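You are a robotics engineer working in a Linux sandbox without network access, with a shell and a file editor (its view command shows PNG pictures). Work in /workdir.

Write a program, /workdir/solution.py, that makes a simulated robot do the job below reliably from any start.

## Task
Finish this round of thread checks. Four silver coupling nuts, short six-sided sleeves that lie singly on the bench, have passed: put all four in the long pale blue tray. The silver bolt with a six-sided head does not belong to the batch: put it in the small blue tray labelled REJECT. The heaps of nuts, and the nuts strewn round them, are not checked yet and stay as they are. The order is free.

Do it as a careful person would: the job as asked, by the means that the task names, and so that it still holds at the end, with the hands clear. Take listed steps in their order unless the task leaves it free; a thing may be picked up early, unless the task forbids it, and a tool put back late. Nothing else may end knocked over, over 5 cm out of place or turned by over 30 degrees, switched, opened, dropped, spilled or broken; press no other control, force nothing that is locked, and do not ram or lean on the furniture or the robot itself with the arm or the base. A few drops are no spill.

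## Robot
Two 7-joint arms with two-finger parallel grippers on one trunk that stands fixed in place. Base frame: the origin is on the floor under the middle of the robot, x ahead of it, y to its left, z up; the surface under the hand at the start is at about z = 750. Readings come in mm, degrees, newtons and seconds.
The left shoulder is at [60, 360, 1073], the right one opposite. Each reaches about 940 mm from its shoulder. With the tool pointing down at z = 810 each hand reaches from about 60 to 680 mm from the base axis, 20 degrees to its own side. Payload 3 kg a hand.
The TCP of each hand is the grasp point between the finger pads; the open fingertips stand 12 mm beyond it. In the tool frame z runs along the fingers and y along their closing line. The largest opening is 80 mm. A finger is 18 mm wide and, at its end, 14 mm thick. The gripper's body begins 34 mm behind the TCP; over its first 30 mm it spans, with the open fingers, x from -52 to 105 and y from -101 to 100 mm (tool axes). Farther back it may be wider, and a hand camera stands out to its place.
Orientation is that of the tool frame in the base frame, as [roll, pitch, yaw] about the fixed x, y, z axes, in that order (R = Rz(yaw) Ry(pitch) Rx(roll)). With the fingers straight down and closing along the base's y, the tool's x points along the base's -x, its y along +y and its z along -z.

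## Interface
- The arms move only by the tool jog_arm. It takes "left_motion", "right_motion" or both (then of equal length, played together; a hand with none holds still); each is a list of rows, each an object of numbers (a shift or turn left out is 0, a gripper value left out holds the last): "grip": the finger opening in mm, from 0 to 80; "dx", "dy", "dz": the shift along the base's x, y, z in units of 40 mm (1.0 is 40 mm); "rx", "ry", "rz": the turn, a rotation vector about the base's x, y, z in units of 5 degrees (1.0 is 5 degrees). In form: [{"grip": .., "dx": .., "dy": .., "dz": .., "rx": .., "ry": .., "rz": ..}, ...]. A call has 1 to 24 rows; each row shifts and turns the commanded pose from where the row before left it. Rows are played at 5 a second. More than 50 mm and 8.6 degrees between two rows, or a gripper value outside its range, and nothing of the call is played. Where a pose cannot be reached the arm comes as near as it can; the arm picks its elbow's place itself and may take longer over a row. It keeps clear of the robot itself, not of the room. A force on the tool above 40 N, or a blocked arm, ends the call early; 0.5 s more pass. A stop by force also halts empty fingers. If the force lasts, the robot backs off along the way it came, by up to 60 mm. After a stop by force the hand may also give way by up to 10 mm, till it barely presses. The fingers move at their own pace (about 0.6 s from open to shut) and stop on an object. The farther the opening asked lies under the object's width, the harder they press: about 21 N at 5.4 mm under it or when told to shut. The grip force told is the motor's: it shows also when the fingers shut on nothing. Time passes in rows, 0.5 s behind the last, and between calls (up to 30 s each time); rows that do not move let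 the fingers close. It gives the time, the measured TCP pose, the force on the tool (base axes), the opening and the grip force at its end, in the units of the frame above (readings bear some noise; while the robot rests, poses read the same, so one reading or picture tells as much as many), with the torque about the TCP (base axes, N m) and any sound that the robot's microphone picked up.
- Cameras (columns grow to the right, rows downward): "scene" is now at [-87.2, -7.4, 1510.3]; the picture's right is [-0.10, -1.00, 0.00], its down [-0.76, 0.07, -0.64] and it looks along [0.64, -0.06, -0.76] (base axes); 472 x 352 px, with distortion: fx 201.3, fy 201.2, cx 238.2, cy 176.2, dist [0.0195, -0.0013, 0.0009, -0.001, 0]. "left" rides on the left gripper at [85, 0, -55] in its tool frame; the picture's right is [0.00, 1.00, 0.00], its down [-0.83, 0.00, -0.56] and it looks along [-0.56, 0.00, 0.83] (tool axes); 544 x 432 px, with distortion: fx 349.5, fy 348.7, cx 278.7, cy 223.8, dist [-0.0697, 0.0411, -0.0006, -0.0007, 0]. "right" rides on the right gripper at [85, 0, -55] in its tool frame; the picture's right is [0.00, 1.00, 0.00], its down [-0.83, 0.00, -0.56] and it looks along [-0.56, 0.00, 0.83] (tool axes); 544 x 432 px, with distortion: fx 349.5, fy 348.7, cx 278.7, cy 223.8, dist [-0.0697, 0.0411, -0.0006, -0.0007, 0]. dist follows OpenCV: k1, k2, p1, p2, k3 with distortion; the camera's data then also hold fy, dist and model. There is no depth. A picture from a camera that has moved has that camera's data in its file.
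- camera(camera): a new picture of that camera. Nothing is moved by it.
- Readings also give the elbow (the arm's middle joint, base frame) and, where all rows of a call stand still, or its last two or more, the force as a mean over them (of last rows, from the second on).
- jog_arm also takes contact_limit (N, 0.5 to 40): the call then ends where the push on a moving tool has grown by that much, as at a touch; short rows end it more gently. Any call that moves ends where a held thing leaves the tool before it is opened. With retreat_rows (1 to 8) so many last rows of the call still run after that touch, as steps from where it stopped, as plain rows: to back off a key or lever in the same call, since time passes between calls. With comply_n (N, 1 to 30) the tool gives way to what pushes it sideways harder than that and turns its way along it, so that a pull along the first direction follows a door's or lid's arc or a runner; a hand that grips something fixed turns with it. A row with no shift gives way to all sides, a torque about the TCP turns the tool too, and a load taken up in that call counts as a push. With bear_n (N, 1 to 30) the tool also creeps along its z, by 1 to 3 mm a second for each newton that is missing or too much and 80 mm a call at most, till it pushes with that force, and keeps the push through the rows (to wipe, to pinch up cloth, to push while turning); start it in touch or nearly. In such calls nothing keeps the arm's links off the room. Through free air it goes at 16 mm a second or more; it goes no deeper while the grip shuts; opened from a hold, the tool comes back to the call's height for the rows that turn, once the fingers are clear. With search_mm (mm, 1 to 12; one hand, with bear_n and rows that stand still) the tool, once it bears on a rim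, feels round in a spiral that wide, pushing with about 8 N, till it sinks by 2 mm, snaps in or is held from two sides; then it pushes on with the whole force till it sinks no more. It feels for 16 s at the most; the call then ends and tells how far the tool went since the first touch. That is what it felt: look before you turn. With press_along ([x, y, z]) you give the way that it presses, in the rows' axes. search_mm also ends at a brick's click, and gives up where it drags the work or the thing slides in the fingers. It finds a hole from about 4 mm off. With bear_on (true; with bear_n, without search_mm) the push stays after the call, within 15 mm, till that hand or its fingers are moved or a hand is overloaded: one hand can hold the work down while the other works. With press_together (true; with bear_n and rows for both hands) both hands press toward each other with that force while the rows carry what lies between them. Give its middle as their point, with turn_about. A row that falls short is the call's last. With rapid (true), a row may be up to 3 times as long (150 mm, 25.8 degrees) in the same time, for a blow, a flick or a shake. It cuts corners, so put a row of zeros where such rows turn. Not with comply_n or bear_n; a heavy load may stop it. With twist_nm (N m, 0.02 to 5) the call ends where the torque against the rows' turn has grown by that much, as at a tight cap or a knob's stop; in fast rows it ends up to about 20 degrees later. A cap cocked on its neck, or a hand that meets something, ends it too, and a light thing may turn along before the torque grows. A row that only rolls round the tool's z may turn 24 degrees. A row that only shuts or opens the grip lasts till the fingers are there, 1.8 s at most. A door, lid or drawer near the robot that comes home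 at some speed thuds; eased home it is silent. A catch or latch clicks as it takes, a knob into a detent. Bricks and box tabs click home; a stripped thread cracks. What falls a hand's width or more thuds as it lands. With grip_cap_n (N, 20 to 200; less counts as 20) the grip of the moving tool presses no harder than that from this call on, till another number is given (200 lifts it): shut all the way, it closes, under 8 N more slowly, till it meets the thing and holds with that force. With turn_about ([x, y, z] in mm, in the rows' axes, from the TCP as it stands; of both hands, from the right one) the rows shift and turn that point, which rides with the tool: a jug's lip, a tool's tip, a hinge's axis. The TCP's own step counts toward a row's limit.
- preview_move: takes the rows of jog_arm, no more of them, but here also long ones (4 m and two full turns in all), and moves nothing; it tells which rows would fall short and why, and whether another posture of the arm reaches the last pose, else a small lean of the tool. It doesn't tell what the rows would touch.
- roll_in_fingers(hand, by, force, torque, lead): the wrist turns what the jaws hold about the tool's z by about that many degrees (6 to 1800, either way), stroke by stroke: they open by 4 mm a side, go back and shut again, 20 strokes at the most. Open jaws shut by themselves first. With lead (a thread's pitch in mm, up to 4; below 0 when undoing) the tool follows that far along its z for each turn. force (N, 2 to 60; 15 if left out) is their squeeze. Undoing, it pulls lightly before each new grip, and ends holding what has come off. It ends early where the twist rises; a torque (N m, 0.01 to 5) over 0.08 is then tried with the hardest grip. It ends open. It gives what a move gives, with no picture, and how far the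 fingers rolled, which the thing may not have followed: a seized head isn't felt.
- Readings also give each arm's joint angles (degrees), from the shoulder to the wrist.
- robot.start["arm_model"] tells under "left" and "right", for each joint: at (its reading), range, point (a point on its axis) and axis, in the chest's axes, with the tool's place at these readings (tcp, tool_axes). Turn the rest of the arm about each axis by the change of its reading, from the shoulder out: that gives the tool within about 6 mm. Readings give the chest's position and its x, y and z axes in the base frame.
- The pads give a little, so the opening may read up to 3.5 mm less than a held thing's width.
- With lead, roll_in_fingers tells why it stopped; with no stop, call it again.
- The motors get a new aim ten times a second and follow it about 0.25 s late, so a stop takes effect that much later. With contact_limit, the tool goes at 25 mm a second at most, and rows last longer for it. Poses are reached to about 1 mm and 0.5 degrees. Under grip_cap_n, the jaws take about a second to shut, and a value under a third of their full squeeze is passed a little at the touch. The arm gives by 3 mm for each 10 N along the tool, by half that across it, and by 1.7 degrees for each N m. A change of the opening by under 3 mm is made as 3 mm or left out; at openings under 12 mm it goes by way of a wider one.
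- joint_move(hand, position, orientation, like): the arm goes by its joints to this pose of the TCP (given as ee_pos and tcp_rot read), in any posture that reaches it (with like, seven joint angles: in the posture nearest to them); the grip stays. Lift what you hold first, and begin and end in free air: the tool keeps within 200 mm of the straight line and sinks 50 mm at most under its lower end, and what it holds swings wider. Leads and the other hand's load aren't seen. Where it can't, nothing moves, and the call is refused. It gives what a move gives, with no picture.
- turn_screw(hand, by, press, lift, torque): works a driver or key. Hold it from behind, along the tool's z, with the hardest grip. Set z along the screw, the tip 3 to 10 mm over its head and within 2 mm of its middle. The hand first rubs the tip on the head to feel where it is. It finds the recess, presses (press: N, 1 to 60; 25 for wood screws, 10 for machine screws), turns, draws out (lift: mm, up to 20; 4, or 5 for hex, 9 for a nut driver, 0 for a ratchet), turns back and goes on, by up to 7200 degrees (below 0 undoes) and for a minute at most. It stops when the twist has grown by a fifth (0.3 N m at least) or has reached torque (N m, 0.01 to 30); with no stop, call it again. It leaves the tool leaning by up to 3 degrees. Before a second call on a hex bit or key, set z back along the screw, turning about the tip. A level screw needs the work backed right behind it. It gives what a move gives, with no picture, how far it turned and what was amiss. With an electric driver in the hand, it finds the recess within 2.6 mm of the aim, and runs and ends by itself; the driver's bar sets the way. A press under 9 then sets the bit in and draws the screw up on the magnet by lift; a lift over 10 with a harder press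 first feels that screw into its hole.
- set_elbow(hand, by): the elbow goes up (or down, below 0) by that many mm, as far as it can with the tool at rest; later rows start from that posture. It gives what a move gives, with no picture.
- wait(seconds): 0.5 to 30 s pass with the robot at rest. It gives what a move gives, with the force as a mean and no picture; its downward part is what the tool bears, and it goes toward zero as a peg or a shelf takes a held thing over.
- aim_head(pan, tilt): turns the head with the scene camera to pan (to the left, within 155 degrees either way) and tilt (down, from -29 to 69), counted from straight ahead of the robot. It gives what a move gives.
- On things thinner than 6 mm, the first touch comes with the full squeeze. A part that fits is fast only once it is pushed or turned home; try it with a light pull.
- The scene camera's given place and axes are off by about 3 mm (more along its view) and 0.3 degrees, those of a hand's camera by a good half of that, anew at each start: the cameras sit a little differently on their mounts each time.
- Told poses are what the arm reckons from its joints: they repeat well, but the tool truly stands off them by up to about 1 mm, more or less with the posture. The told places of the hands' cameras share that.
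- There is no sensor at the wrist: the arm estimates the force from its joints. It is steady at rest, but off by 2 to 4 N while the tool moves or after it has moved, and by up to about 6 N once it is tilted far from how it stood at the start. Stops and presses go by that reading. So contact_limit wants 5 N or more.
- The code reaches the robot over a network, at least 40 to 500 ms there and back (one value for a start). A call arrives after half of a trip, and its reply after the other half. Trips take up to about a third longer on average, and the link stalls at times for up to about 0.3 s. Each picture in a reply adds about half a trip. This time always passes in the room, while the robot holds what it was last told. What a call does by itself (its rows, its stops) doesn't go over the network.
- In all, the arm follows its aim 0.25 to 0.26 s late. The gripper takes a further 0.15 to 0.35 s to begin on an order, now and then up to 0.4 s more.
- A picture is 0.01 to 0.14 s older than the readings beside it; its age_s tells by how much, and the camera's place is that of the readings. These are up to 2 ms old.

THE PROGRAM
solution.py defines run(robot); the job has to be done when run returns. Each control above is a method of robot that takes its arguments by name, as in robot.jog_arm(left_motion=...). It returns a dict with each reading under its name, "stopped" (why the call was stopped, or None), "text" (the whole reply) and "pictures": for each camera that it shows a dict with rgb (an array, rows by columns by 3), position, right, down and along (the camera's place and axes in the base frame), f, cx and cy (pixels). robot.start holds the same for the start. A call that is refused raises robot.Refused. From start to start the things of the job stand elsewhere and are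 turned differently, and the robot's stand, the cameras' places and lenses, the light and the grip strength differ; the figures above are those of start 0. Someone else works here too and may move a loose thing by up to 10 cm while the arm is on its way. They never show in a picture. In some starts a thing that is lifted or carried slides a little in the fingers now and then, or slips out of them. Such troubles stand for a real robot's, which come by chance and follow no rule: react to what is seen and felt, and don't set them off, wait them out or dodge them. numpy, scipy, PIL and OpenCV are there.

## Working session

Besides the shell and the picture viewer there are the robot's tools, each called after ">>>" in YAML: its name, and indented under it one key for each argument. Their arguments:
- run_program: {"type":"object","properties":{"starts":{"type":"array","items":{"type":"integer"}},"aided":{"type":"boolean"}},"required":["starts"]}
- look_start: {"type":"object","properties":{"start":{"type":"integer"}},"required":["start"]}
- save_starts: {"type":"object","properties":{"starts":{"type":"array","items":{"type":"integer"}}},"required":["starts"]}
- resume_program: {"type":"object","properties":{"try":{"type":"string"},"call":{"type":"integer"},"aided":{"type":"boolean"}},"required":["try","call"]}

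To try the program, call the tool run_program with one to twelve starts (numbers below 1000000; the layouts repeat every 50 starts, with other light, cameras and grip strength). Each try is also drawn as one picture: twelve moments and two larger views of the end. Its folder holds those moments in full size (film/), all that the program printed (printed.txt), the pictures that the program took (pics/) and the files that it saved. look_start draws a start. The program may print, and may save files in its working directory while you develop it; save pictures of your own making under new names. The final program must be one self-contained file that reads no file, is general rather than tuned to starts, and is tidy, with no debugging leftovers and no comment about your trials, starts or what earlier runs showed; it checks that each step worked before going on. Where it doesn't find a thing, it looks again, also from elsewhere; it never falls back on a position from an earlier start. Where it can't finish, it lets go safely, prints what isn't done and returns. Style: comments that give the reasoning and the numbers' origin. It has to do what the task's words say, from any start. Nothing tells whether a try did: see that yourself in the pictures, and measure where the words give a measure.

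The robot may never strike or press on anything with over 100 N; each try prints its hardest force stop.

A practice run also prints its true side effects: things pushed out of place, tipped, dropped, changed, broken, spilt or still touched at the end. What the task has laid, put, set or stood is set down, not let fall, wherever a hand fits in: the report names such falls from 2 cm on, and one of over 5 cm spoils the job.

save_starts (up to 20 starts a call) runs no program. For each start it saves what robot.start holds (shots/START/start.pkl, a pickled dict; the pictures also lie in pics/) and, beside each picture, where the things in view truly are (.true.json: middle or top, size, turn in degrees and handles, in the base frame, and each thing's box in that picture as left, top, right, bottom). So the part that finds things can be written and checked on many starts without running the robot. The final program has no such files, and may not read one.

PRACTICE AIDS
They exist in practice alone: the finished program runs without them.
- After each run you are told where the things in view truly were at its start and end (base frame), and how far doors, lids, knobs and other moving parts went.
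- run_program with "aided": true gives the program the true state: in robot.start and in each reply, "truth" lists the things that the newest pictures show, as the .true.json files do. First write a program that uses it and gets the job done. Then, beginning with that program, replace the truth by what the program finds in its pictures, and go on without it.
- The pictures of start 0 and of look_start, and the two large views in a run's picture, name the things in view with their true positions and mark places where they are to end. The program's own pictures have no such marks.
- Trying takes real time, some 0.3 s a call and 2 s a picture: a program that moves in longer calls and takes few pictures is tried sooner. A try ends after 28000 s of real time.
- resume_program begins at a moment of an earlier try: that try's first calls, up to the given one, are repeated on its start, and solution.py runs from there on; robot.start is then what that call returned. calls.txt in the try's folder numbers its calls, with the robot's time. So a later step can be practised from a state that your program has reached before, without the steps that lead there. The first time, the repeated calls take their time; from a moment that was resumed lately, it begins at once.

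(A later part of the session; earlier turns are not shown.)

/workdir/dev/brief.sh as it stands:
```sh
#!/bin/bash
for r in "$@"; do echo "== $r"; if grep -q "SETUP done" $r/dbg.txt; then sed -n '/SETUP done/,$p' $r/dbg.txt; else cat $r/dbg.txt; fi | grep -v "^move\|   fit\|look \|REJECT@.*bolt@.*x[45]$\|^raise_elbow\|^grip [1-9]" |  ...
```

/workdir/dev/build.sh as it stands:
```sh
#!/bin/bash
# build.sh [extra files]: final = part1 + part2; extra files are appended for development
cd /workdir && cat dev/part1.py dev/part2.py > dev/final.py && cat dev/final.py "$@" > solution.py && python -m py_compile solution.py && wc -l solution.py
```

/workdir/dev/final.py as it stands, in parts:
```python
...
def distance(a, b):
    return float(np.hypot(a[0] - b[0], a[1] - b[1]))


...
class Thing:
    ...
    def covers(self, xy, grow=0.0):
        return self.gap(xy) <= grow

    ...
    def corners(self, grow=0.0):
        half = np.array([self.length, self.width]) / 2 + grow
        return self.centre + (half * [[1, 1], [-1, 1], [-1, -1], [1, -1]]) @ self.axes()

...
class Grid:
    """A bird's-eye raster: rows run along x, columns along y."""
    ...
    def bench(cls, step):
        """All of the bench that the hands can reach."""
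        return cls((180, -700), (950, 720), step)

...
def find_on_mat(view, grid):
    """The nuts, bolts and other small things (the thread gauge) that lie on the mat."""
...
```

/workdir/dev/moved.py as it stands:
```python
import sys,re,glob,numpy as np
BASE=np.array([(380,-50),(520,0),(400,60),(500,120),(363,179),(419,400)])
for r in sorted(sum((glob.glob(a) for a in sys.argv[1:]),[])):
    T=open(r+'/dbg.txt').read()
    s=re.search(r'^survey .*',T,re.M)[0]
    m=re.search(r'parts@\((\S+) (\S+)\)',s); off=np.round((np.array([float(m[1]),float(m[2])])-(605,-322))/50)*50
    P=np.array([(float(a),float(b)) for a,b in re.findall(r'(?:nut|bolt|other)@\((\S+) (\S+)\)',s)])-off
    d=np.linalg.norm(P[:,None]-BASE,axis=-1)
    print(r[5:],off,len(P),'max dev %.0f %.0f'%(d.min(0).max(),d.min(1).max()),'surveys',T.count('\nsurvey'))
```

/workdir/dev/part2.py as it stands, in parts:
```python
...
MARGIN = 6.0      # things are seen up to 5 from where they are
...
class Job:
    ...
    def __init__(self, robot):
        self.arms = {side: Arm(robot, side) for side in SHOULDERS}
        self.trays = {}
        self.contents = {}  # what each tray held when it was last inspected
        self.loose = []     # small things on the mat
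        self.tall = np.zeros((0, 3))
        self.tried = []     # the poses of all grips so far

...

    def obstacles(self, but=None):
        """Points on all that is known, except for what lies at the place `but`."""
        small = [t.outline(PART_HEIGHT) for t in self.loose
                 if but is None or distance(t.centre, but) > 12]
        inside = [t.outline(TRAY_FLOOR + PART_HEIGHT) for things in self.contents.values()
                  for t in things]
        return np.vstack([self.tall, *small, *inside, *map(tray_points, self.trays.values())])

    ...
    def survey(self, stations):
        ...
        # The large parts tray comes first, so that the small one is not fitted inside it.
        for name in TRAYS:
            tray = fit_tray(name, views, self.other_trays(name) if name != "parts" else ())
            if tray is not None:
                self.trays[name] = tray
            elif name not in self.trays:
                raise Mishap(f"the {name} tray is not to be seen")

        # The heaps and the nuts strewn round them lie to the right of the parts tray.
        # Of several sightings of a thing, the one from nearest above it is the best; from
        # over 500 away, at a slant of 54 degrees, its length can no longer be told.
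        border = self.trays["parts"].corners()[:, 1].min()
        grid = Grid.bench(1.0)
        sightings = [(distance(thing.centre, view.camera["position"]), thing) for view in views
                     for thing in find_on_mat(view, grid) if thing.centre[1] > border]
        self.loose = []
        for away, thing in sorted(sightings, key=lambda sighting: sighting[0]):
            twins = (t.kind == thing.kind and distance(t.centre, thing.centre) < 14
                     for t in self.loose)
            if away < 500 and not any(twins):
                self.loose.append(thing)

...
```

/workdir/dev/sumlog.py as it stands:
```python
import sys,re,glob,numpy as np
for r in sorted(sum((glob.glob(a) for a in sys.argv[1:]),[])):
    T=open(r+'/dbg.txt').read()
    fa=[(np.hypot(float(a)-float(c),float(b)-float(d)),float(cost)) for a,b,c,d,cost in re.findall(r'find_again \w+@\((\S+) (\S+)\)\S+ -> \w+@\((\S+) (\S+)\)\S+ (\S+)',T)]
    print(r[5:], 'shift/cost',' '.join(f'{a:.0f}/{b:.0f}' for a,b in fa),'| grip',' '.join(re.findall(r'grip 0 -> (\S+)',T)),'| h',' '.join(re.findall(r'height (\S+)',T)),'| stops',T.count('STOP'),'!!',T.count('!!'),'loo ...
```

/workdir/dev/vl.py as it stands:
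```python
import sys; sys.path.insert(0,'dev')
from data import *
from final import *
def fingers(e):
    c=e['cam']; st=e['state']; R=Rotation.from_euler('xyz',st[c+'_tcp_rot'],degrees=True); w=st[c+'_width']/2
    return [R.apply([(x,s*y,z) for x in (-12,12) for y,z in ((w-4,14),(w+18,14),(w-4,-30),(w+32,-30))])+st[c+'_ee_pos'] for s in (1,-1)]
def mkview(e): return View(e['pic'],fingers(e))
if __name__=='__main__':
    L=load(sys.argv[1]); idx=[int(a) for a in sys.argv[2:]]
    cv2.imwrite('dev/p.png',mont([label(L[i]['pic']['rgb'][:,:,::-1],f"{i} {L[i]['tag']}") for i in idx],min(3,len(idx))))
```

>>> run_program:
  starts: [18,19,21,22,24,25,4326,7727,51228,90329,123401,654308]

```text
start 18: the program ran to its end; ended at 246 s after 126 calls; force stops 0; side effects: none; picture: runs/012_start18/film.png
truly, at the start (base frame, mm): coupling nut middle [520.0, 50.0, 754.0], turned -90.0 degrees; pale blue tray middle [362.0, -265.0, 770.0], turned -90.0 degrees; coupling nut middle [400.0, 110.0, 754.0], turned -50.0 degrees; coupling nut middle [500.0, 170.0, 754.0], turned 10.0 degrees; 30 mm hex bolt middle [363.0, 229.0, 754.0], turned -90.0 degrees; reject tray middle [585.0, 466.0, 772.0], turned -127.0 degrees; thread gauge middle [419.0, 450.0, 754.0], turned -90.0 degrees; shallow parts tray middle [605.0, -272.0, 775.0], turned 9.0 degrees; wide clear plastic bag middle [750.0, 80.0, 835.0]; wide black foam block middle [750.0, 80.0, 819.0], turned -82.0 degrees
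truly, at the end (base frame, mm): coupling nut middle [347.0, -236.0, 758.0], turned 179.0 degrees; pale blue tray middle [362.0, -265.0, 770.0], turned -90.0 degrees; coupling nut middle [371.0, -237.0, 758.0], turned -178.0 degrees; coupling nut middle [348.0, -287.0, 758.0], turned 2.0 degrees; coupling nut middle [373.0, -289.0, 758.0], turned 1.0 degrees; 30 mm hex bolt middle [586.0, 465.0, 757.0], turned 24.0 degrees; reject tray middle [585.0, 466.0, 772.0], turned -127.0 degrees; thread gauge middle [419.0, 450.0, 754.0], turned -90.0 degrees; black fabric pouch middle [703.0, -468.0, 838.0]
Done: 1 of 1 bolt(s) seen in the REJECT tray.
Done: 4 of 4 nut(s) seen in the pale blue tray.

start 19: the program ran to its end; ended at 223 s after 126 calls; force stops 0; side effects: none; picture: runs/012_start19/film.png
truly, at the start (base frame, mm): coupling nut middle [520.0, 50.0, 754.0], turned -90.0 degrees; pale blue tray middle [362.0, -265.0, 770.0], turned -90.0 degrees; coupling nut middle [400.0, 110.0, 754.0], turned -50.0 degrees; coupling nut middle [500.0, 170.0, 754.0], turned 10.0 degrees; reject tray middle [523.0, 316.0, 772.0], turned -164.0 degrees; wide clear plastic bag middle [750.0, 80.0, 835.0]; wide black foam block middle [750.0, 80.0, 819.0], turned -82.0 degrees; shallow parts tray middle [605.0, -272.0, 775.0], turned 9.0 degrees; thread gauge middle [418.0, 450.0, 754.0], turned -90.0 degrees; narrow clear plastic bag middle [867.0, -420.0, 868.0]; narrow black foam block middle [867.0, -425.0, 849.0], turned -90.0 degrees; black fabric pouch middle [703.0, -468.0, 838.0]
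truly, at the end (base frame, mm): coupling nut middle [373.0, -240.0, 758.0], turned 179.0 degrees; pale blue tray middle [362.0, -265.0, 770.0], turned -90.0 degrees; coupling nut middle [346.0, -240.0, 758.0], turned 179.0 degrees; coupling nut middle [348.0, -292.0, 758.0], turned 0.0 degrees; coupling nut middle [375.0, -292.0, 758.0], turned 0.0 degrees; 30 mm hex bolt middle [520.0, 315.0, 757.0], turned 15.0 degrees; reject tray middle [523.0, 316.0, 772.0], turned -164.0 degrees; thread gauge middle [418.0, 450.0, 754.0], turned -90.0 degrees; black fabric pouch middle [703.0, -468.0, 838.0]
Done: 1 of 1 bolt(s) seen in the REJECT tray.
Done: 4 of 4 nut(s) seen in the pale blue tray.

start 21: the program ran to its end; ended at 259 s after 126 calls; force stops 0; side effects: none; picture: runs/012_start21/film.png
truly, at the start (base frame, mm): coupling nut middle [520.0, 0.0, 754.0], turned -90.0 degrees; pale blue tray middle [362.0, -315.0, 770.0], turned -90.0 degrees; coupling nut middle [500.0, 120.0, 754.0], turned 10.0 degrees; reject tray middle [613.0, 393.0, 772.0], turned 5.0 degrees; shallow parts tray middle [605.0, -322.0, 775.0], turned 9.0 degrees; wide clear plastic bag middle [750.0, 30.0, 835.0]; wide black foam block middle [750.0, 30.0, 819.0], turned -82.0 degrees; black fabric pouch middle [703.0, -518.0, 838.0]; thread gauge middle [419.0, 400.0, 754.0], turned -90.0 degrees; narrow clear plastic bag middle [867.0, -470.0, 868.0]; narrow black foam block middle [867.0, -475.0, 849.0], turned -90.0 degrees
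truly, at the end (base frame, mm): coupling nut middle [374.0, -290.0, 758.0], turned 180.0 degrees; pale blue tray middle [362.0, -315.0, 770.0], turned -90.0 degrees; coupling nut middle [348.0, -291.0, 758.0], turned 178.0 degrees; coupling nut middle [347.0, -343.0, 758.0], turned 0.0 degrees; coupling nut middle [374.0, -341.0, 758.0], turned 1.0 degrees; 30 mm hex bolt middle [612.0, 388.0, 757.0], turned 7.0 degrees; reject tray middle [613.0, 393.0, 772.0], turned 5.0 degrees; thread gauge middle [419.0, 400.0, 754.0], turned -90.0 degrees; shallow parts tray middle [605.0, -322.0, 775.0], turned 9.0 degrees; black fabric pouch middle [703.0, -518.0, 838.0]
Done: 1 of 1 bolt(s) seen in the REJECT tray.
Done: 4 of 4 nut(s) seen in the pale blue tray.

start 22: the program ran to its end; ended at 234 s after 127 calls; force stops 0; side effects: none; picture: runs/012_start22/film.png
truly, at the start (base frame, mm): coupling nut middle [570.0, 0.0, 754.0], turned -90.0 degrees; pale blue tray middle [412.0, -315.0, 770.0], turned -90.0 degrees; coupling nut middle [450.0, 60.0, 754.0], turned -50.0 degrees; coupling nut middle [550.0, 120.0, 754.0], turned 10.0 degrees; 30 mm hex bolt middle [413.0, 179.0, 754.0], turned -90.0 degrees; reject tray middle [647.0, 348.0, 772.0], turned -174.0 degrees; thread gauge middle [469.0, 400.0, 754.0], turned -90.0 degrees; shallow parts tray middle [655.0, -322.0, 775.0], turned 9.0 degrees; wide clear plastic bag middle [800.0, 30.0, 835.0]; wide black foam block middle [800.0, 30.0, 819.0], turned -82.0 degrees
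truly, at the end (base frame, mm): coupling nut middle [422.0, -289.0, 758.0], turned 178.0 degrees; pale blue tray middle [412.0, -315.0, 770.0], turned -90.0 degrees; coupling nut middle [395.0, -289.0, 758.0], turned -179.0 degrees; coupling nut middle [398.0, -341.0, 758.0], turned -1.0 degrees; coupling nut middle [424.0, -340.0, 758.0], turned 1.0 degrees; 30 mm hex bolt middle [645.0, 351.0, 757.0], turned 2.0 degrees; reject tray middle [647.0, 348.0, 772.0], turned -174.0 degrees; thread gauge middle [469.0, 400.0, 754.0], turned -90.0 degrees
Done: 1 of 1 bolt(s) seen in the REJECT tray.
Done: 4 of 4 nut(s) seen in the pale blue tray.

start 24: the program ran to its end; ended at 251 s after 126 calls; force stops 0; side effects: none; picture: runs/012_start24/film.png
truly, at the start (base frame, mm): coupling nut middle [520.0, 0.0, 754.0], turned -90.0 degrees; pale blue tray middle [362.0, -315.0, 770.0], turned -90.0 degrees; coupling nut middle [500.0, 120.0, 754.0], turned 10.0 degrees; reject tray middle [535.0, 301.0, 772.0], turned 173.0 degrees; thread gauge middle [419.0, 400.0, 754.0], turned -90.0 degrees; shallow parts tray middle [605.0, -322.0, 775.0], turned 9.0 degrees; wide clear plastic bag middle [750.0, 30.0, 835.0]; wide black foam block middle [750.0, 30.0, 819.0], turned -82.0 degrees
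truly, at the end (base frame, mm): coupling nut middle [374.0, -290.0, 758.0], turned 179.0 degrees; pale blue tray middle [362.0, -315.0, 770.0], turned -90.0 degrees; coupling nut middle [347.0, -289.0, 758.0], turned -178.0 degrees; coupling nut middle [350.0, -343.0, 758.0], turned 0.0 degrees; coupling nut middle [376.0, -342.0, 758.0], turned 1.0 degrees; 30 mm hex bolt middle [532.0, 298.0, 757.0], turned -6.0 degrees; reject tray middle [535.0, 301.0, 772.0], turned 173.0 degrees; thread gauge middle [419.0, 400.0, 754.0], turned -90.0 degrees; shallow parts tray middle [605.0, -322.0, 775.0], turned 9.0 degrees; black fabric pouch middle [703.0, -518.0, 838.0]
Done: 1 of 1 bolt(s) seen in the REJECT tray.
Done: 4 of 4 nut(s) seen in the pale blue tray.

start 25: the program ran to its end; ended at 234 s after 126 calls; force stops 0; side effects: none; picture: runs/012_start25/film.png
truly, at the start (base frame, mm): coupling nut middle [470.0, 50.0, 754.0], turned -90.0 degrees; pale blue tray middle [312.0, -265.0, 770.0], turned -90.0 degrees; coupling nut middle [350.0, 110.0, 754.0], turned -50.0 degrees; coupling nut middle [450.0, 170.0, 754.0], turned 10.0 degrees; 30 mm hex bolt middle [313.0, 229.0, 754.0], turned -90.0 degrees; reject tray middle [628.0, 371.0, 772.0], turned -81.0 degrees; wide clear plastic bag middle [700.0, 80.0, 835.0]; shallow parts tray middle [555.0, -272.0, 775.0], turned 9.0 degrees; wide black foam block middle [700.0, 80.0, 819.0], turned -82.0 degrees; thread gauge middle [369.0, 450.0, 754.0], turned -90.0 degrees
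truly, at the end (base frame, mm): coupling nut middle [324.0, -238.0, 758.0], turned -180.0 degrees; pale blue tray middle [312.0, -265.0, 770.0], turned -90.0 degrees; coupling nut middle [311.0, -327.0, 758.0], turned -178.0 degrees; coupling nut middle [310.0, -200.0, 758.0], turned 0.0 degrees; coupling nut middle [294.0, -287.0, 758.0], turned -4.0 degrees; 30 mm hex bolt middle [628.0, 370.0, 757.0], turned -83.0 degrees; reject tray middle [628.0, 371.0, 772.0], turned -81.0 degrees; thread gauge middle [369.0, 450.0, 754.0], turned -90.0 degrees; black fabric pouch middle [653.0, -468.0, 838.0]; shallow parts tray middle [555.0, -272.0, 775.0], turned 9.0 degrees
Done: 1 of 1 bolt(s) seen in the REJECT tray.
Done: 4 of 4 nut(s) seen in the pale blue tray.

start 4326: the program ran to its end; ended at 218 s after 126 calls; force stops 0; side effects: none; picture: runs/012_start4326/film.png
truly, at the start (base frame, mm): coupling nut middle [520.0, -50.0, 754.0], turned -90.0 degrees; pale blue tray middle [362.0, -365.0, 770.0], turned -90.0 degrees; coupling nut middle [500.0, 70.0, 754.0], turned 10.0 degrees; 30 mm hex bolt middle [363.0, 129.0, 754.0], turned -90.0 degrees; reject tray middle [657.0, 270.0, 772.0], turned -83.0 degrees; wide clear plastic bag middle [750.0, -20.0, 835.0]; wide black foam block middle [750.0, -20.0, 819.0], turned -82.0 degrees; shallow parts tray middle [605.0, -372.0, 775.0], turned 9.0 degrees; thread gauge middle [419.0, 350.0, 754.0], turned -90.0 degrees; narrow clear plastic bag middle [867.0, -520.0, 868.0]; black fabric pouch middle [703.0, -568.0, 838.0]; narrow black foam block middle [867.0, -525.0, 849.0], turned -90.0 degrees
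truly, at the end (base frame, mm): coupling nut middle [373.0, -340.0, 758.0], turned 178.0 degrees; pale blue tray middle [362.0, -365.0, 770.0], turned -90.0 degrees; coupling nut middle [348.0, -341.0, 758.0], turned 179.0 degrees; coupling nut middle [346.0, -393.0, 758.0], turned 2.0 degrees; coupling nut middle [374.0, -392.0, 758.0], turned -1.0 degrees; 30 mm hex bolt middle [656.0, 271.0, 757.0], turned -80.0 degrees; reject tray middle [657.0, 270.0, 772.0], turned -83.0 degrees; thread gauge middle [419.0, 350.0, 754.0], turned -90.0 degrees; shallow parts tray middle [605.0, -372.0, 775.0], turned 9.0 degrees
Done: 1 of 1 bolt(s) seen in the REJECT tray.
Done: 4 of 4 nut(s) seen in the pale blue tray.

start 7727: the program ran to its end; ended at 218 s after 126 calls; force stops 0; side effects: none; picture: runs/012_start7727/film.png
truly, at the start (base frame, mm): coupling nut middle [470.0, -50.0, 754.0], turned -90.0 degrees; pale blue tray middle [312.0, -365.0, 770.0], turned -90.0 degrees; coupling nut middle [450.0, 70.0, 754.0], turned 10.0 degrees; reject tray middle [431.0, 223.0, 772.0], turned 4.0 degrees; shallow parts tray middle [555.0, -372.0, 775.0], turned 9.0 degrees; black fabric pouch middle [653.0, -568.0, 838.0]; narrow clear plastic bag middle [817.0, -520.0, 868.0]; thread gauge middle [369.0, 350.0, 754.0], turned -90.0 degrees; narrow black foam block middle [817.0, -525.0, 849.0], turned -90.0 degrees; wide clear plastic bag middle [700.0, -20.0, 835.0]; wide black foam block middle [700.0, -20.0, 819.0], turned -82.0 degrees
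truly, at the end (base frame, mm): coupling nut middle [300.0, -337.0, 758.0], turned -180.0 degrees; pale blue tray middle [312.0, -365.0, 770.0], turned -90.0 degrees; coupling nut middle [324.0, -337.0, 758.0], turned -178.0 degrees; coupling nut middle [301.0, -429.0, 758.0], turned -176.0 degrees; coupling nut middle [316.0, -391.0, 758.0], turned -177.0 degrees; 30 mm hex bolt middle [424.0, 221.0, 757.0], turned -81.0 degrees; reject tray middle [431.0, 223.0, 772.0], turned 4.0 degrees; thread gauge middle [369.0, 350.0, 754.0], turned -90.0 degrees; shallow parts tray middle [555.0, -372.0, 775.0], turned 9.0 degrees; black fabric pouch middle [653.0, -568.0, 838.0]
Done: 1 of 1 bolt(s) seen in the REJECT tray.
Done: 4 of 4 nut(s) seen in the pale blue tray.

start 51228: the program ran to its end; ended at 231 s after 126 calls; force stops 0; side effects: none; picture: runs/012_start51228/film.png
truly, at the start (base frame, mm): pale blue tray middle [312.0, -315.0, 770.0], turned -90.0 degrees; coupling nut middle [450.0, 120.0, 754.0], turned 10.0 degrees; reject tray middle [651.0, 400.0, 772.0], turned 144.0 degrees; thread gauge middle [369.0, 400.0, 754.0], turned -90.0 degrees; wide clear plastic bag middle [700.0, 30.0, 835.0]; wide black foam block middle [700.0, 30.0, 819.0], turned -82.0 degrees; shallow parts tray middle [555.0, -322.0, 775.0], turned 9.0 degrees
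truly, at the end (base frame, mm): coupling nut middle [297.0, -287.0, 758.0], turned 179.0 degrees; pale blue tray middle [312.0, -315.0, 770.0], turned -90.0 degrees; coupling nut middle [322.0, -287.0, 758.0], turned -177.0 degrees; coupling nut middle [299.0, -342.0, 758.0], turned -4.0 degrees; coupling nut middle [307.0, -378.0, 758.0], turned 3.0 degrees; 30 mm hex bolt middle [650.0, 400.0, 757.0], turned -35.0 degrees; reject tray middle [651.0, 400.0, 772.0], turned 144.0 degrees; thread gauge middle [369.0, 400.0, 754.0], turned -90.0 degrees; shallow parts tray middle [555.0, -322.0, 775.0], turned 9.0 degrees; black fabric pouch middle [653.0, -518.0, 838.0]
Done: 1 of 1 bolt(s) seen in the REJECT tray.
Done: 4 of 4 nut(s) seen in the pale blue tray.

start 90329: the program ran to its end; ended at 216 s after 126 calls; force stops 0; side effects: none; picture: runs/012_start90329/film.png
truly, at the start (base frame, mm): coupling nut middle [520.0, -50.0, 754.0], turned -90.0 degrees; pale blue tray middle [362.0, -365.0, 770.0], turned -90.0 degrees; coupling nut middle [500.0, 70.0, 754.0], turned 10.0 degrees; reject tray middle [615.0, 391.0, 772.0], turned -109.0 degrees; thread gauge middle [419.0, 350.0, 754.0], turned -90.0 degrees; shallow parts tray middle [605.0, -372.0, 775.0], turned 9.0 degrees; wide clear plastic bag middle [750.0, -20.0, 835.0]; wide black foam block middle [750.0, -20.0, 819.0], turned -82.0 degrees
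truly, at the end (base frame, mm): coupling nut middle [363.0, -300.0, 758.0], turned 179.0 degrees; pale blue tray middle [362.0, -365.0, 770.0], turned -90.0 degrees; coupling nut middle [362.0, -427.0, 758.0], turned -148.0 degrees; coupling nut middle [373.0, -389.0, 758.0], turned 0.0 degrees; coupling nut middle [375.0, -340.0, 758.0], turned 4.0 degrees; 30 mm hex bolt middle [614.0, 388.0, 757.0], turned -77.0 degrees; reject tray middle [615.0, 391.0, 772.0], turned -109.0 degrees; thread gauge middle [419.0, 350.0, 754.0], turned -90.0 degrees; shallow parts tray middle [605.0, -372.0, 775.0], turned 9.0 degrees
Done: 1 of 1 bolt(s) seen in the REJECT tray.
Done: 4 of 4 nut(s) seen in the pale blue tray.

start 123401: the program ran to its end; ended at 243 s after 126 calls; force stops 0; side effects: none; picture: runs/012_start123401/film.png
truly, at the start (base frame, mm): coupling nut middle [470.0, 50.0, 754.0], turned -90.0 degrees; pale blue tray middle [312.0, -265.0, 770.0], turned -90.0 degrees; coupling nut middle [350.0, 110.0, 754.0], turned -50.0 degrees; coupling nut middle [450.0, 170.0, 754.0], turned 10.0 degrees; coupling nut middle [330.0, 0.0, 754.0], turned 50.0 degrees; 30 mm hex bolt middle [313.0, 229.0, 754.0], turned -90.0 degrees; reject tray middle [631.0, 411.0, 772.0], turned -178.0 degrees; thread gauge middle [368.0, 450.0, 754.0], turned -90.0 degrees; shallow parts tray middle [555.0, -272.0, 775.0], turned 9.0 degrees; wide clear plastic bag middle [700.0, 80.0, 835.0]; wide black foam block middle [700.0, 80.0, 819.0], turned -82.0 degrees
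truly, at the end (base frame, mm): coupling nut middle [327.0, -239.0, 758.0], turned 179.0 degrees; pale blue tray middle [312.0, -265.0, 770.0], turned -90.0 degrees; coupling nut middle [300.0, -240.0, 758.0], turned 177.0 degrees; coupling nut middle [312.0, -200.0, 758.0], turned -2.0 degrees; coupling nut middle [302.0, -292.0, 758.0], turned 1.0 degrees; 30 mm hex bolt middle [628.0, 410.0, 757.0], turned 1.0 degrees; reject tray middle [631.0, 411.0, 772.0], turned -178.0 degrees; thread gauge middle [368.0, 450.0, 754.0], turned -90.0 degrees; black fabric pouch middle [653.0, -468.0, 838.0]; shallow parts tray middle [555.0, -272.0, 775.0], turned 9.0 degrees
Done: 1 of 1 bolt(s) seen in the REJECT tray.
Done: 4 of 4 nut(s) seen in the pale blue tray.

start 654308: the program ran to its end; ended at 226 s after 126 calls; force stops 0; side effects: none; picture: runs/012_start654308/film.png
truly, at the start (base frame, mm): pale blue tray middle [312.0, -365.0, 770.0], turned -90.0 degrees; reject tray middle [320.0, 226.0, 772.0], turned -95.0 degrees; wide clear plastic bag middle [700.0, -20.0, 835.0]; wide black foam block middle [700.0, -20.0, 819.0], turned -82.0 degrees; shallow parts tray middle [555.0, -372.0, 775.0], turned 9.0 degrees; thread gauge middle [369.0, 350.0, 754.0], turned -90.0 degrees; black fabric pouch middle [653.0, -568.0, 838.0]; narrow clear plastic bag middle [817.0, -520.0, 868.0]
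truly, at the end (base frame, mm): coupling nut middle [301.0, -337.0, 758.0], turned -180.0 degrees; pale blue tray middle [312.0, -365.0, 770.0], turned -90.0 degrees; coupling nut middle [325.0, -338.0, 758.0], turned -177.0 degrees; coupling nut middle [305.0, -428.0, 758.0], turned 0.0 degrees; coupling nut middle [320.0, -391.0, 758.0], turned 2.0 degrees; 30 mm hex bolt middle [319.0, 225.0, 757.0], turned -95.0 degrees; reject tray middle [320.0, 226.0, 772.0], turned -95.0 degrees; thread gauge middle [369.0, 350.0, 754.0], turned -90.0 degrees; shallow parts tray middle [555.0, -372.0, 775.0], turned 9.0 degrees; black fabric pouch middle [653.0, -568.0, 838.0]
Done: 1 of 1 bolt(s) seen in the REJECT tray.
Done: 4 of 4 nut(s) seen in the pale blue tray.
```

```bash
cd /workdir; python dev/sumlog.py 'runs/012_*'; python dev/moved.py 'runs/012_*' | awk '{print $1,$(NF-3),$(NF-2)}' | tr '\n' ';'; echo; dev/brief.sh runs/012_start90329 | cut -c1-250; grep -h choose_view runs/012_*/dbg.txt
```

```text
012_start123401 shift/cost 3/3 2/1 1/1 0/2 1/3 | grip 32.9 19.7 19.7 19.7 19.7 | h 2.0 2.8 1.0 2.5 2.6 3.0 1.0 2.8 1.8 2.6 | stops 0 !! 0 looks 27 ['30']
012_start18 shift/cost 3/3 2/1 2/1 1/2 1/3 | grip 33.0 19.5 19.5 19.5 19.8 | h 0.8 2.8 1.4 2.4 2.1 2.6 1.4 3.1 1.7 3.1 | stops 0 !! 0 looks 27 ['30']
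012_start19 shift/cost 5/3 4/1 2/1 4/2 4/3 | grip 33.2 19.8 19.8 19.8 19.8 | h 1.1 3.2 1.5 3.1 0.9 3.3 1.4 2.9 2.8 3.3 | stops 0 !! 0 looks 27 ['29']
012_start21 shift/cost 4/2 0/0 1/1 3/2 4/3 | grip 32.9 19.6 19.6 19.6 19.6 | h 2.1 3.6 1.7 2.9 1.2 3.3 1.5 2.6 1.5 2.6 | stops 0 !! 0 looks 27 ['29']
012_start22 shift/cost 3/2 6/0 2/1 2/2 3/3 | grip 33.3 19.8 19.8 19.8 19.8 | h 1.8 3.1 1.7 3.7 1.2 3.0 1.7 4.1 1.4 3.1 | stops 1 !! 0 looks 27 ['30']
012_start24 shift/cost 4/2 2/1 3/1 0/2 1/3 | grip 33.0 19.8 19.8 19.8 19.8 | h 1.4 2.7 1.5 3.4 1.9 3.2 2.0 2.3 2.3 2.8 | stops 0 !! 0 looks 27 ['29']
012_start25 shift/cost 4/3 1/1 1/1 4/2 4/3 | grip 33.3 19.7 19.7 19.7 19.7 | h 1.1 2.9 1.4 2.1 1.6 2.8 1.3 3.3 1.9 2.6 | stops 0 !! 0 looks 27 ['31']
012_start4326 shift/cost 3/2 1/1 2/1 3/2 2/3 | grip 33.2 19.8 19.7 19.8 19.8 | h 0.8 2.9 1.0 3.8 2.0 3.1 1.2 3.1 1.2 3.3 | stops 0 !! 0 looks 27 ['30']
012_start51228 shift/cost 2/2 3/1 1/1 1/2 1/3 | grip 32.8 19.6 19.6 19.6 19.6 | h 1.4 3.2 1.6 3.0 1.1 2.8 2.3 2.4 1.7 2.7 | stops 0 !! 0 looks 27 ['30']
012_start654308 shift/cost 2/3 4/1 2/1 2/2 3/3 | grip 32.8 19.5 19.5 19.5 19.5 | h 1.4 3.9 1.3 3.3 2.4 3.3 1.3 3.5 0.9 2.0 | stops 0 !! 0 looks 27 ['29']
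012_start7727 shift/cost 2/2 4/1 4/1 3/2 2/3 | grip 32.8 19.6 19.6 19.6 19.6 | h 0.9 2.9 1.5 2.5 2.3 3.8 1.2 2.9 1.9 3.6 | stops 0 !! 0 looks 27 ['30']
012_start90329 shift/cost 3/2 1/1 1/1 3/2 3/3 | grip 33.1 19.7 19.7 19.7 19.7 | h 1.9 3.0 1.7 2.8 1.2 3.3 2.1 2.9 1.9 3.5 | stops 0 !! 0 looks 27 ['30']
012_start123401 3 3;012_start18 4 4;012_start19 5 5;012_start21 4 4;012_start22 4 4;012_start24 4 4;012_start25 4 4;012_start4326 4 4;012_start51228 2 2;012_start654308 4 4;012_start7727 3 103;012_start90329 3 3;
== runs/012_start90329
survey … bolt@(364 128)h2:36x5 nut@(379 -101)h-40:21x7 other@(418 349)h0:93x12 nut@(399 9)h38:21x10 nut@(498 68)h-76:22x10 nut@(519 -51)h2:21x6 tall 1026
inspect REJECT@(614 390)h162:146x126
find_again bolt@(364 128)h2:36x5 -> bolt@(363 131)h-1:35x6 2.3 (363 131 750 -91 0)
lower (363 131 750 -91 0) height 1.9 w49.9 F(-0 -0 -1)
grip 0 -> 33.1
lower (614 390 754 -78 0) height 3.0 w33.1 F(-0 -1 -1)
inspect pale blue@(360 -364)h90:241x108
find_again nut@(498 68)h-76:22x10 -> nut@(499 69)h-80:21x9 0.6 (499 69 750 10 0)
lower (499 69 750 10 0) height 1.7 w35.7 F(-0 -1 2)
grip 0 -> 19.7
lower (373 -390 754 0 0) height 2.8 w19.7 F(-1 0 2)
inspect pale blue@(360 -364)h90:241x108 nut@(373 -389)h-88:18x5
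find_again nut@(379 -101)h-40:21x7 -> nut@(380 -102)h-41:21x10 0.9 (380 -102 750 49 0)
lower (380 -102 750 49 0) height 1.2 w35.4 F(-0 -0 0)
grip 0 -> 19.7
lower (373 -338 754 0 0) height 3.3 w19.7 F(-1 -0 1)
inspect pale blue@(360 -364)h90:241x108 nut@(373 -389)h90:19x5 nut@(375 -337)h-89:19x5
find_again nut@(519 -51)h2:21x6 -> nut@(522 -52)h2:20x9 2.4 (522 -52 750 92 0)
lower (522 -52 750 92 0) height 2.1 w35.7 F(-1 0 2)
grip 0 -> 19.7
lower (360 -300 754 0 0) height 2.9 w19.7 F(-1 0 1)
inspect pale blue@(360 -364)h90:241x108 nut@(363 -300)h88:20x4 nut@(373 -390)h-89:19x5 nut@(375 -339)h-84:19x4
find_again nut@(399 9)h38:21x10 -> nut@(402 10)h34:21x8 3.2 (402 10 750 124 0)
lower (402 10 750 124 0) height 1.9 w36.0 F(-0 1 2)
grip 0 -> 19.7
lower (360 -428 754 30 0) height 3.5 w19.7 F(-1 0 1)
inspect pale blue@(360 -364)h90:241x108 nut@(362 -427)h-57:20x5 nut@(363 -299)h88:20x4 nut@(373 -390)h-87:19x4 nut@(376 -339)h-85:19x5
survey … other@(418 349)h-0:93x12 tall 1158
inspect pale blue@(360 -364)h90:241x108 nut@(362 -427)h-57:20x5 nut@(363 -300)h89:19x5 nut@(374 -390)h90:19x5 nut@(376 -339)h-85:19x5
cpu 30.267558074
choose_view (315 125 838 -27 0) for grip (315 125 750 -87 0)
```

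```bash
cd /workdir; dev/brief.sh runs/012_start7727 | grep -i "survey\|REJECT\|find_ag" | cut -c1-260; python dev/vl.py runs/012_start7727 0 1 2; grep -h "^survey" runs/012_*/dbg.txt runs/009_*/dbg.txt runs/01[01]_*/dbg.txt | grep -o "other@[^ ]* [^ ]*" | grep -v "x12$" | head; grep -c . /dev/null; grep -h "^survey" runs/012_*/dbg.txt runs/009_*/dbg.txt | grep -o "other@" | wc -l
```

```text
survey … bolt@(312 130)h3:36x5 nut@(330 -97)h-40:21x6 other@(366 351)h0:91x12 nut@(348 12)h39:21x9 nut@(447 70)h-76:21x10 nut@(470 -47)h3:22x6 other@(440 173)h2:109x12 tall 1290
inspect REJECT@(426 222)h94:146x126
find_again bolt@(312 130)h3:36x5 -> bolt@(312 132)h-1:34x6 2.2 (312 132 750 -91 0)
find_again nut@(447 70)h-76:21x10 -> nut@(450 72)h-79:21x9 0.6 (450 72 750 11 0)
find_again nut@(330 -97)h-40:21x6 -> nut@(328 -100)h-41:21x9 0.8 (328 -100 750 49 0)
find_again nut@(470 -47)h3:22x6 -> nut@(470 -50)h-0:21x8 2.3 (470 -50 750 90 0)
find_again nut@(348 12)h39:21x9 -> nut@(350 11)h35:21x7 3.2 (350 11 750 125 0)
survey … other@(366 350)h0:91x12 other@(442 173)h2:112x12 tall 1290
0
50
```

View /workdir/dev/p.png

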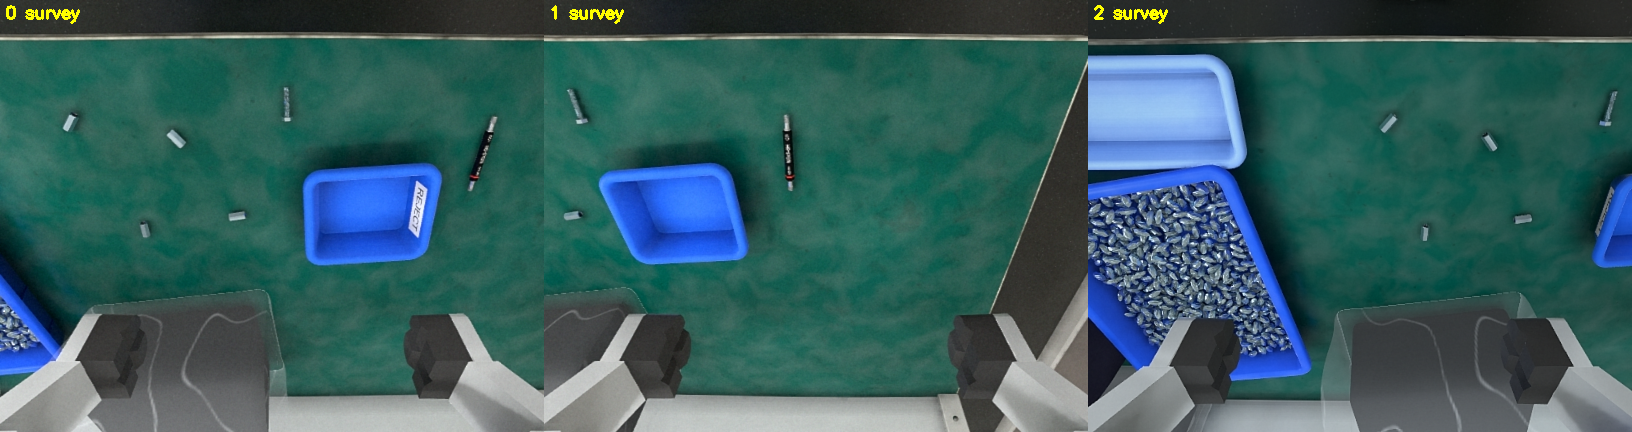

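```bash
cd /workdir; python - <<'EOF'
p=open('dev/part2.py').read()
a=p[p.index("        # The heaps and the nuts strewn round them lie to the right of the parts tray."):p.index("        self.loose = []\n        for away")]
b='''        # Of several sightings of a thing, the one from nearest above it is the best; from
        # over 500 away, at a slant of 54 degrees, its length can no longer be told.
        grid = Grid.bench(1.0)
        sightings = [(distance(thing.centre, view.camera["position"]), thing) for view in views
                     for thing in find_on_mat(view, grid) if self.on_open_bench(thing)]
'''
p=p.replace(a,b)
p=p.replace('''    def obstacles(self, but=None):
''','''    def on_open_bench(self, thing):
        """The heaps and the nuts strewn round them lie to the right of the parts tray.
        What seems to lie under a tray is a label on its wall."""
        return (thing.centre[1] > self.trays["parts"].corners()[:, 1].min()
                and not any(tray.covers(thing.centre, -MARGIN) for tray in self.trays.values()))

    def obstacles(self, but=None):
''')
open('dev/part2.py','w').write(p)
EOF
dev/build.sh dev/shim.py dev/stress1.py
```

```text
974 solution.py
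```

>>> run_program:
  starts: [151,157,158,163,169,177]

```text
start 151: the program ran to its end; ended at 346 s after 201 calls; force stops 0; side effects: coupling nut was let fall 4 cm into its place; picture: runs/013_start151/film.png
truly, at the start (base frame, mm): coupling nut middle [470.0, 50.0, 754.0], turned -90.0 degrees; pale blue tray middle [312.0, -265.0, 770.0], turned -90.0 degrees; coupling nut middle [350.0, 110.0, 754.0], turned -50.0 degrees; coupling nut middle [450.0, 170.0, 754.0], turned 10.0 degrees; reject tray middle [631.0, 411.0, 772.0], turned -178.0 degrees; wide clear plastic bag middle [700.0, 80.0, 835.0]; wide black foam block middle [700.0, 80.0, 819.0], turned -82.0 degrees; shallow parts tray middle [555.0, -272.0, 775.0], turned 9.0 degrees; thread gauge middle [369.0, 450.0, 754.0], turned -90.0 degrees; narrow clear plastic bag middle [817.0, -420.0, 868.0]; narrow black foam block middle [817.0, -425.0, 849.0], turned -90.0 degrees; black fabric pouch middle [653.0, -468.0, 838.0]
truly, at the end (base frame, mm): coupling nut middle [324.0, -236.0, 758.0], turned 180.0 degrees; pale blue tray middle [312.0, -265.0, 770.0], turned -90.0 degrees; coupling nut middle [295.0, -208.0, 758.0], turned 119.0 degrees; coupling nut middle [311.0, -196.0, 758.0], turned 6.0 degrees; coupling nut middle [299.0, -291.0, 758.0], turned -1.0 degrees; 30 mm hex bolt middle [630.0, 410.0, 757.0], turned 96.0 degrees; reject tray middle [631.0, 411.0, 772.0], turned -178.0 degrees; thread gauge middle [369.0, 450.0, 754.0], turned -90.0 degrees; black fabric pouch middle [653.0, -468.0, 838.0]; shallow parts tray middle [555.0, -272.0, 775.0], turned 9.0 degrees
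Setback: the left arm stopped: the thing has left the tool (fake).
Setback: the right arm stopped: the thing has left the tool (fake).
Setback: the right arm stopped: the thing has left the tool (fake).
Done: 1 of 1 bolt(s) seen in the REJECT tray.
Done: 4 of 4 nut(s) seen in the pale blue tray.

start 157: the program ran to its end; ended at 353 s after 207 calls; force stops 0; side effects: none; picture: runs/013_start157/film.png
truly, at the start (base frame, mm): coupling nut middle [570.0, 0.0, 754.0], turned -90.0 degrees; pale blue tray middle [412.0, -315.0, 770.0], turned -90.0 degrees; coupling nut middle [450.0, 60.0, 754.0], turned -50.0 degrees; coupling nut middle [550.0, 120.0, 754.0], turned 10.0 degrees; coupling nut middle [430.0, -50.0, 754.0], turned 50.0 degrees; 30 mm hex bolt middle [413.0, 179.0, 754.0], turned -90.0 degrees; reject tray middle [670.0, 370.0, 772.0], turned -3.0 degrees; shallow parts tray middle [655.0, -322.0, 775.0], turned 9.0 degrees; thread gauge middle [469.0, 400.0, 754.0], turned -90.0 degrees; wide clear plastic bag middle [800.0, 30.0, 835.0]; wide black foam block middle [800.0, 30.0, 819.0], turned -82.0 degrees
truly, at the end (base frame, mm): coupling nut middle [399.0, -340.0, 758.0], turned 179.0 degrees; pale blue tray middle [412.0, -315.0, 770.0], turned -90.0 degrees; coupling nut middle [424.0, -288.0, 758.0], turned -178.0 degrees; coupling nut middle [400.0, -289.0, 758.0], turned 2.0 degrees; coupling nut middle [427.0, -341.0, 758.0], turned 2.0 degrees; 30 mm hex bolt middle [668.0, 368.0, 757.0], turned -2.0 degrees; reject tray middle [670.0, 370.0, 772.0], turned -3.0 degrees; thread gauge middle [469.0, 400.0, 754.0], turned -90.0 degrees
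Setback: the right arm stopped: the thing has left the tool (fake).
Setback: no nut lies where the survey showed one.
Done: 1 of 1 bolt(s) seen in the REJECT tray.
Done: 4 of 4 nut(s) seen in the pale blue tray.

start 158: the program ran to its end; ended at 399 s after 213 calls; force stops 0; side effects: coupling nut was let fall 3 cm into its place; coupling nut was let fall 4 cm into its place; picture: runs/013_start158/film.png
truly, at the start (base frame, mm): coupling nut middle [470.0, -50.0, 754.0], turned -90.0 degrees; pale blue tray middle [312.0, -365.0, 770.0], turned -90.0 degrees; coupling nut middle [450.0, 70.0, 754.0], turned 10.0 degrees; reject tray middle [320.0, 226.0, 772.0], turned -95.0 degrees; shallow parts tray middle [555.0, -372.0, 775.0], turned 9.0 degrees; wide clear plastic bag middle [700.0, -20.0, 835.0]; black fabric pouch middle [653.0, -568.0, 838.0]; wide black foam block middle [700.0, -20.0, 819.0], turned -82.0 degrees; narrow clear plastic bag middle [817.0, -520.0, 868.0]; thread gauge middle [369.0, 350.0, 754.0], turned -90.0 degrees; narrow black foam block middle [817.0, -525.0, 849.0], turned -90.0 degrees
truly, at the end (base frame, mm): coupling nut middle [296.0, -337.0, 758.0], turned 179.0 degrees; pale blue tray middle [312.0, -365.0, 770.0], turned -90.0 degrees; coupling nut middle [299.0, -273.0, 758.0], turned -113.0 degrees; coupling nut middle [305.0, -426.0, 758.0], turned 2.0 degrees; coupling nut middle [321.0, -389.0, 758.0], turned 0.0 degrees; 30 mm hex bolt middle [410.0, 238.0, 757.0], turned -66.0 degrees; reject tray middle [411.0, 237.0, 772.0], turned -96.0 degrees; thread gauge middle [369.0, 350.0, 754.0], turned -90.0 degrees; shallow parts tray middle [555.0, -372.0, 775.0], turned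 9.0 degrees; black fabric pouch middle [653.0, -568.0, 838.0]
Setback: the right arm stopped: the thing has left the tool (fake).
Setback: the right arm stopped: the thing has left the tool (fake).
Setback: the right arm stopped: the thing has left the tool (fake).
Done: 1 of 1 bolt(s) seen in the REJECT tray.
Done: 4 of 4 nut(s) seen in the pale blue tray.

start 163: the program ran to its end; ended at 319 s after 185 calls; force stops 0; side effects: coupling nut was let fall 4 cm into its place; picture: runs/013_start163/film.png
truly, at the start (base frame, mm): coupling nut middle [520.0, 50.0, 754.0], turned -90.0 degrees; pale blue tray middle [362.0, -265.0, 770.0], turned -90.0 degrees; coupling nut middle [500.0, 170.0, 754.0], turned 10.0 degrees; reject tray middle [532.0, 280.0, 772.0], turned -106.0 degrees; thread gauge middle [418.0, 450.0, 754.0], turned -90.0 degrees; shallow parts tray middle [605.0, -272.0, 775.0], turned 9.0 degrees; wide clear plastic bag middle [750.0, 80.0, 835.0]; wide black foam block middle [750.0, 80.0, 819.0], turned -82.0 degrees; black fabric pouch middle [703.0, -468.0, 838.0]
truly, at the end (base frame, mm): coupling nut middle [349.0, -238.0, 758.0], turned -180.0 degrees; pale blue tray middle [362.0, -265.0, 770.0], turned -90.0 degrees; coupling nut middle [361.0, -200.0, 758.0], turned -150.0 degrees; coupling nut middle [349.0, -291.0, 758.0], turned 0.0 degrees; coupling nut middle [364.0, -257.0, 758.0], turned 7.0 degrees; 30 mm hex bolt middle [532.0, 280.0, 757.0], turned 43.0 degrees; reject tray middle [532.0, 280.0, 772.0], turned -106.0 degrees; thread gauge middle [418.0, 450.0, 754.0], turned -90.0 degrees; black fabric pouch middle [703.0, -468.0, 838.0]
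Setback: no nut lies where the survey showed one.
Setback: the right arm stopped: the thing has left the tool (fake).
Done: 1 of 1 bolt(s) seen in the REJECT tray.
Done: 4 of 4 nut(s) seen in the pale blue tray.

start 169: the program ran to its end; ended at 326 s after 209 calls; force stops 0; side effects: 30 mm hex bolt was let fall 3 cm into its place; picture: runs/013_start169/film.png
truly, at the start (base frame, mm): coupling nut middle [520.0, 50.0, 754.0], turned -90.0 degrees; pale blue tray middle [362.0, -265.0, 770.0], turned -90.0 degrees; coupling nut middle [500.0, 170.0, 754.0], turned 10.0 degrees; reject tray middle [523.0, 316.0, 772.0], turned -164.0 degrees; shallow parts tray middle [605.0, -272.0, 775.0], turned 9.0 degrees; thread gauge middle [418.0, 450.0, 754.0], turned -90.0 degrees; wide clear plastic bag middle [750.0, 80.0, 835.0]; wide black foam block middle [750.0, 80.0, 819.0], turned -82.0 degrees
truly, at the end (base frame, mm): coupling nut middle [377.0, -239.0, 758.0], turned 180.0 degrees; pale blue tray middle [362.0, -265.0, 770.0], turned -90.0 degrees; coupling nut middle [349.0, -240.0, 758.0], turned 0.0 degrees; coupling nut middle [349.0, -293.0, 758.0], turned 0.0 degrees; coupling nut middle [375.0, -292.0, 758.0], turned 1.0 degrees; 30 mm hex bolt middle [464.0, 268.0, 757.0], turned -93.0 degrees; reject tray middle [446.0, 285.0, 772.0], turned -165.0 degrees; thread gauge middle [418.0, 450.0, 754.0], turned -90.0 degrees; black fabric pouch middle [703.0, -468.0, 838.0]
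Setback: no bolt lies where the survey showed one.
Setback: the right arm stopped: the thing has left the tool (fake).
Setback: the left arm stopped: the thing has left the tool (fake).
Done: 1 of 1 bolt(s) seen in the REJECT tray.
Done: 4 of 4 nut(s) seen in the pale blue tray.

start 177: the program ran to its end; ended at 319 s after 191 calls; force stops 0; side effects: none; picture: runs/013_start177/film.png
truly, at the start (base frame, mm): coupling nut middle [470.0, -50.0, 754.0], turned -90.0 degrees; pale blue tray middle [312.0, -365.0, 770.0], turned -90.0 degrees; coupling nut middle [450.0, 70.0, 754.0], turned 10.0 degrees; 30 mm hex bolt middle [313.0, 129.0, 754.0], turned -90.0 degrees; reject tray middle [431.0, 223.0, 772.0], turned 4.0 degrees; shallow parts tray middle [555.0, -372.0, 775.0], turned 9.0 degrees; black fabric pouch middle [653.0, -568.0, 838.0]; narrow clear plastic bag middle [817.0, -520.0, 868.0]; narrow black foam block middle [817.0, -525.0, 849.0], turned -90.0 degrees; wide clear plastic bag middle [700.0, -20.0, 835.0]; wide black foam block middle [700.0, -20.0, 819.0], turned -82.0 degrees; thread gauge middle [369.0, 350.0, 754.0], turned -90.0 degrees
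truly, at the end (base frame, mm): coupling nut middle [314.0, -434.0, 758.0], turned 179.0 degrees; pale blue tray middle [312.0, -365.0, 770.0], turned -90.0 degrees; coupling nut middle [301.0, -393.0, 758.0], turned -177.0 degrees; coupling nut middle [288.0, -391.0, 758.0], turned -178.0 degrees; coupling nut middle [287.0, -335.0, 758.0], turned 17.0 degrees; 30 mm hex bolt middle [432.0, 223.0, 757.0], turned 5.0 degrees; reject tray middle [431.0, 223.0, 772.0], turned 4.0 degrees; thread gauge middle [369.0, 350.0, 754.0], turned -90.0 degrees; shallow parts tray middle [555.0, -372.0, 775.0], turned 9.0 degrees; black fabric pouch middle [653.0, -568.0, 838.0]
Setback: no bolt lies where the survey showed one.
Setback: no nut lies where the survey showed one.
Setback: the right arm stopped: the thing has left the tool (fake).
Done: 1 of 1 bolt(s) seen in the REJECT tray.
Done: 4 of 4 nut(s) seen in the pale blue tray.
```

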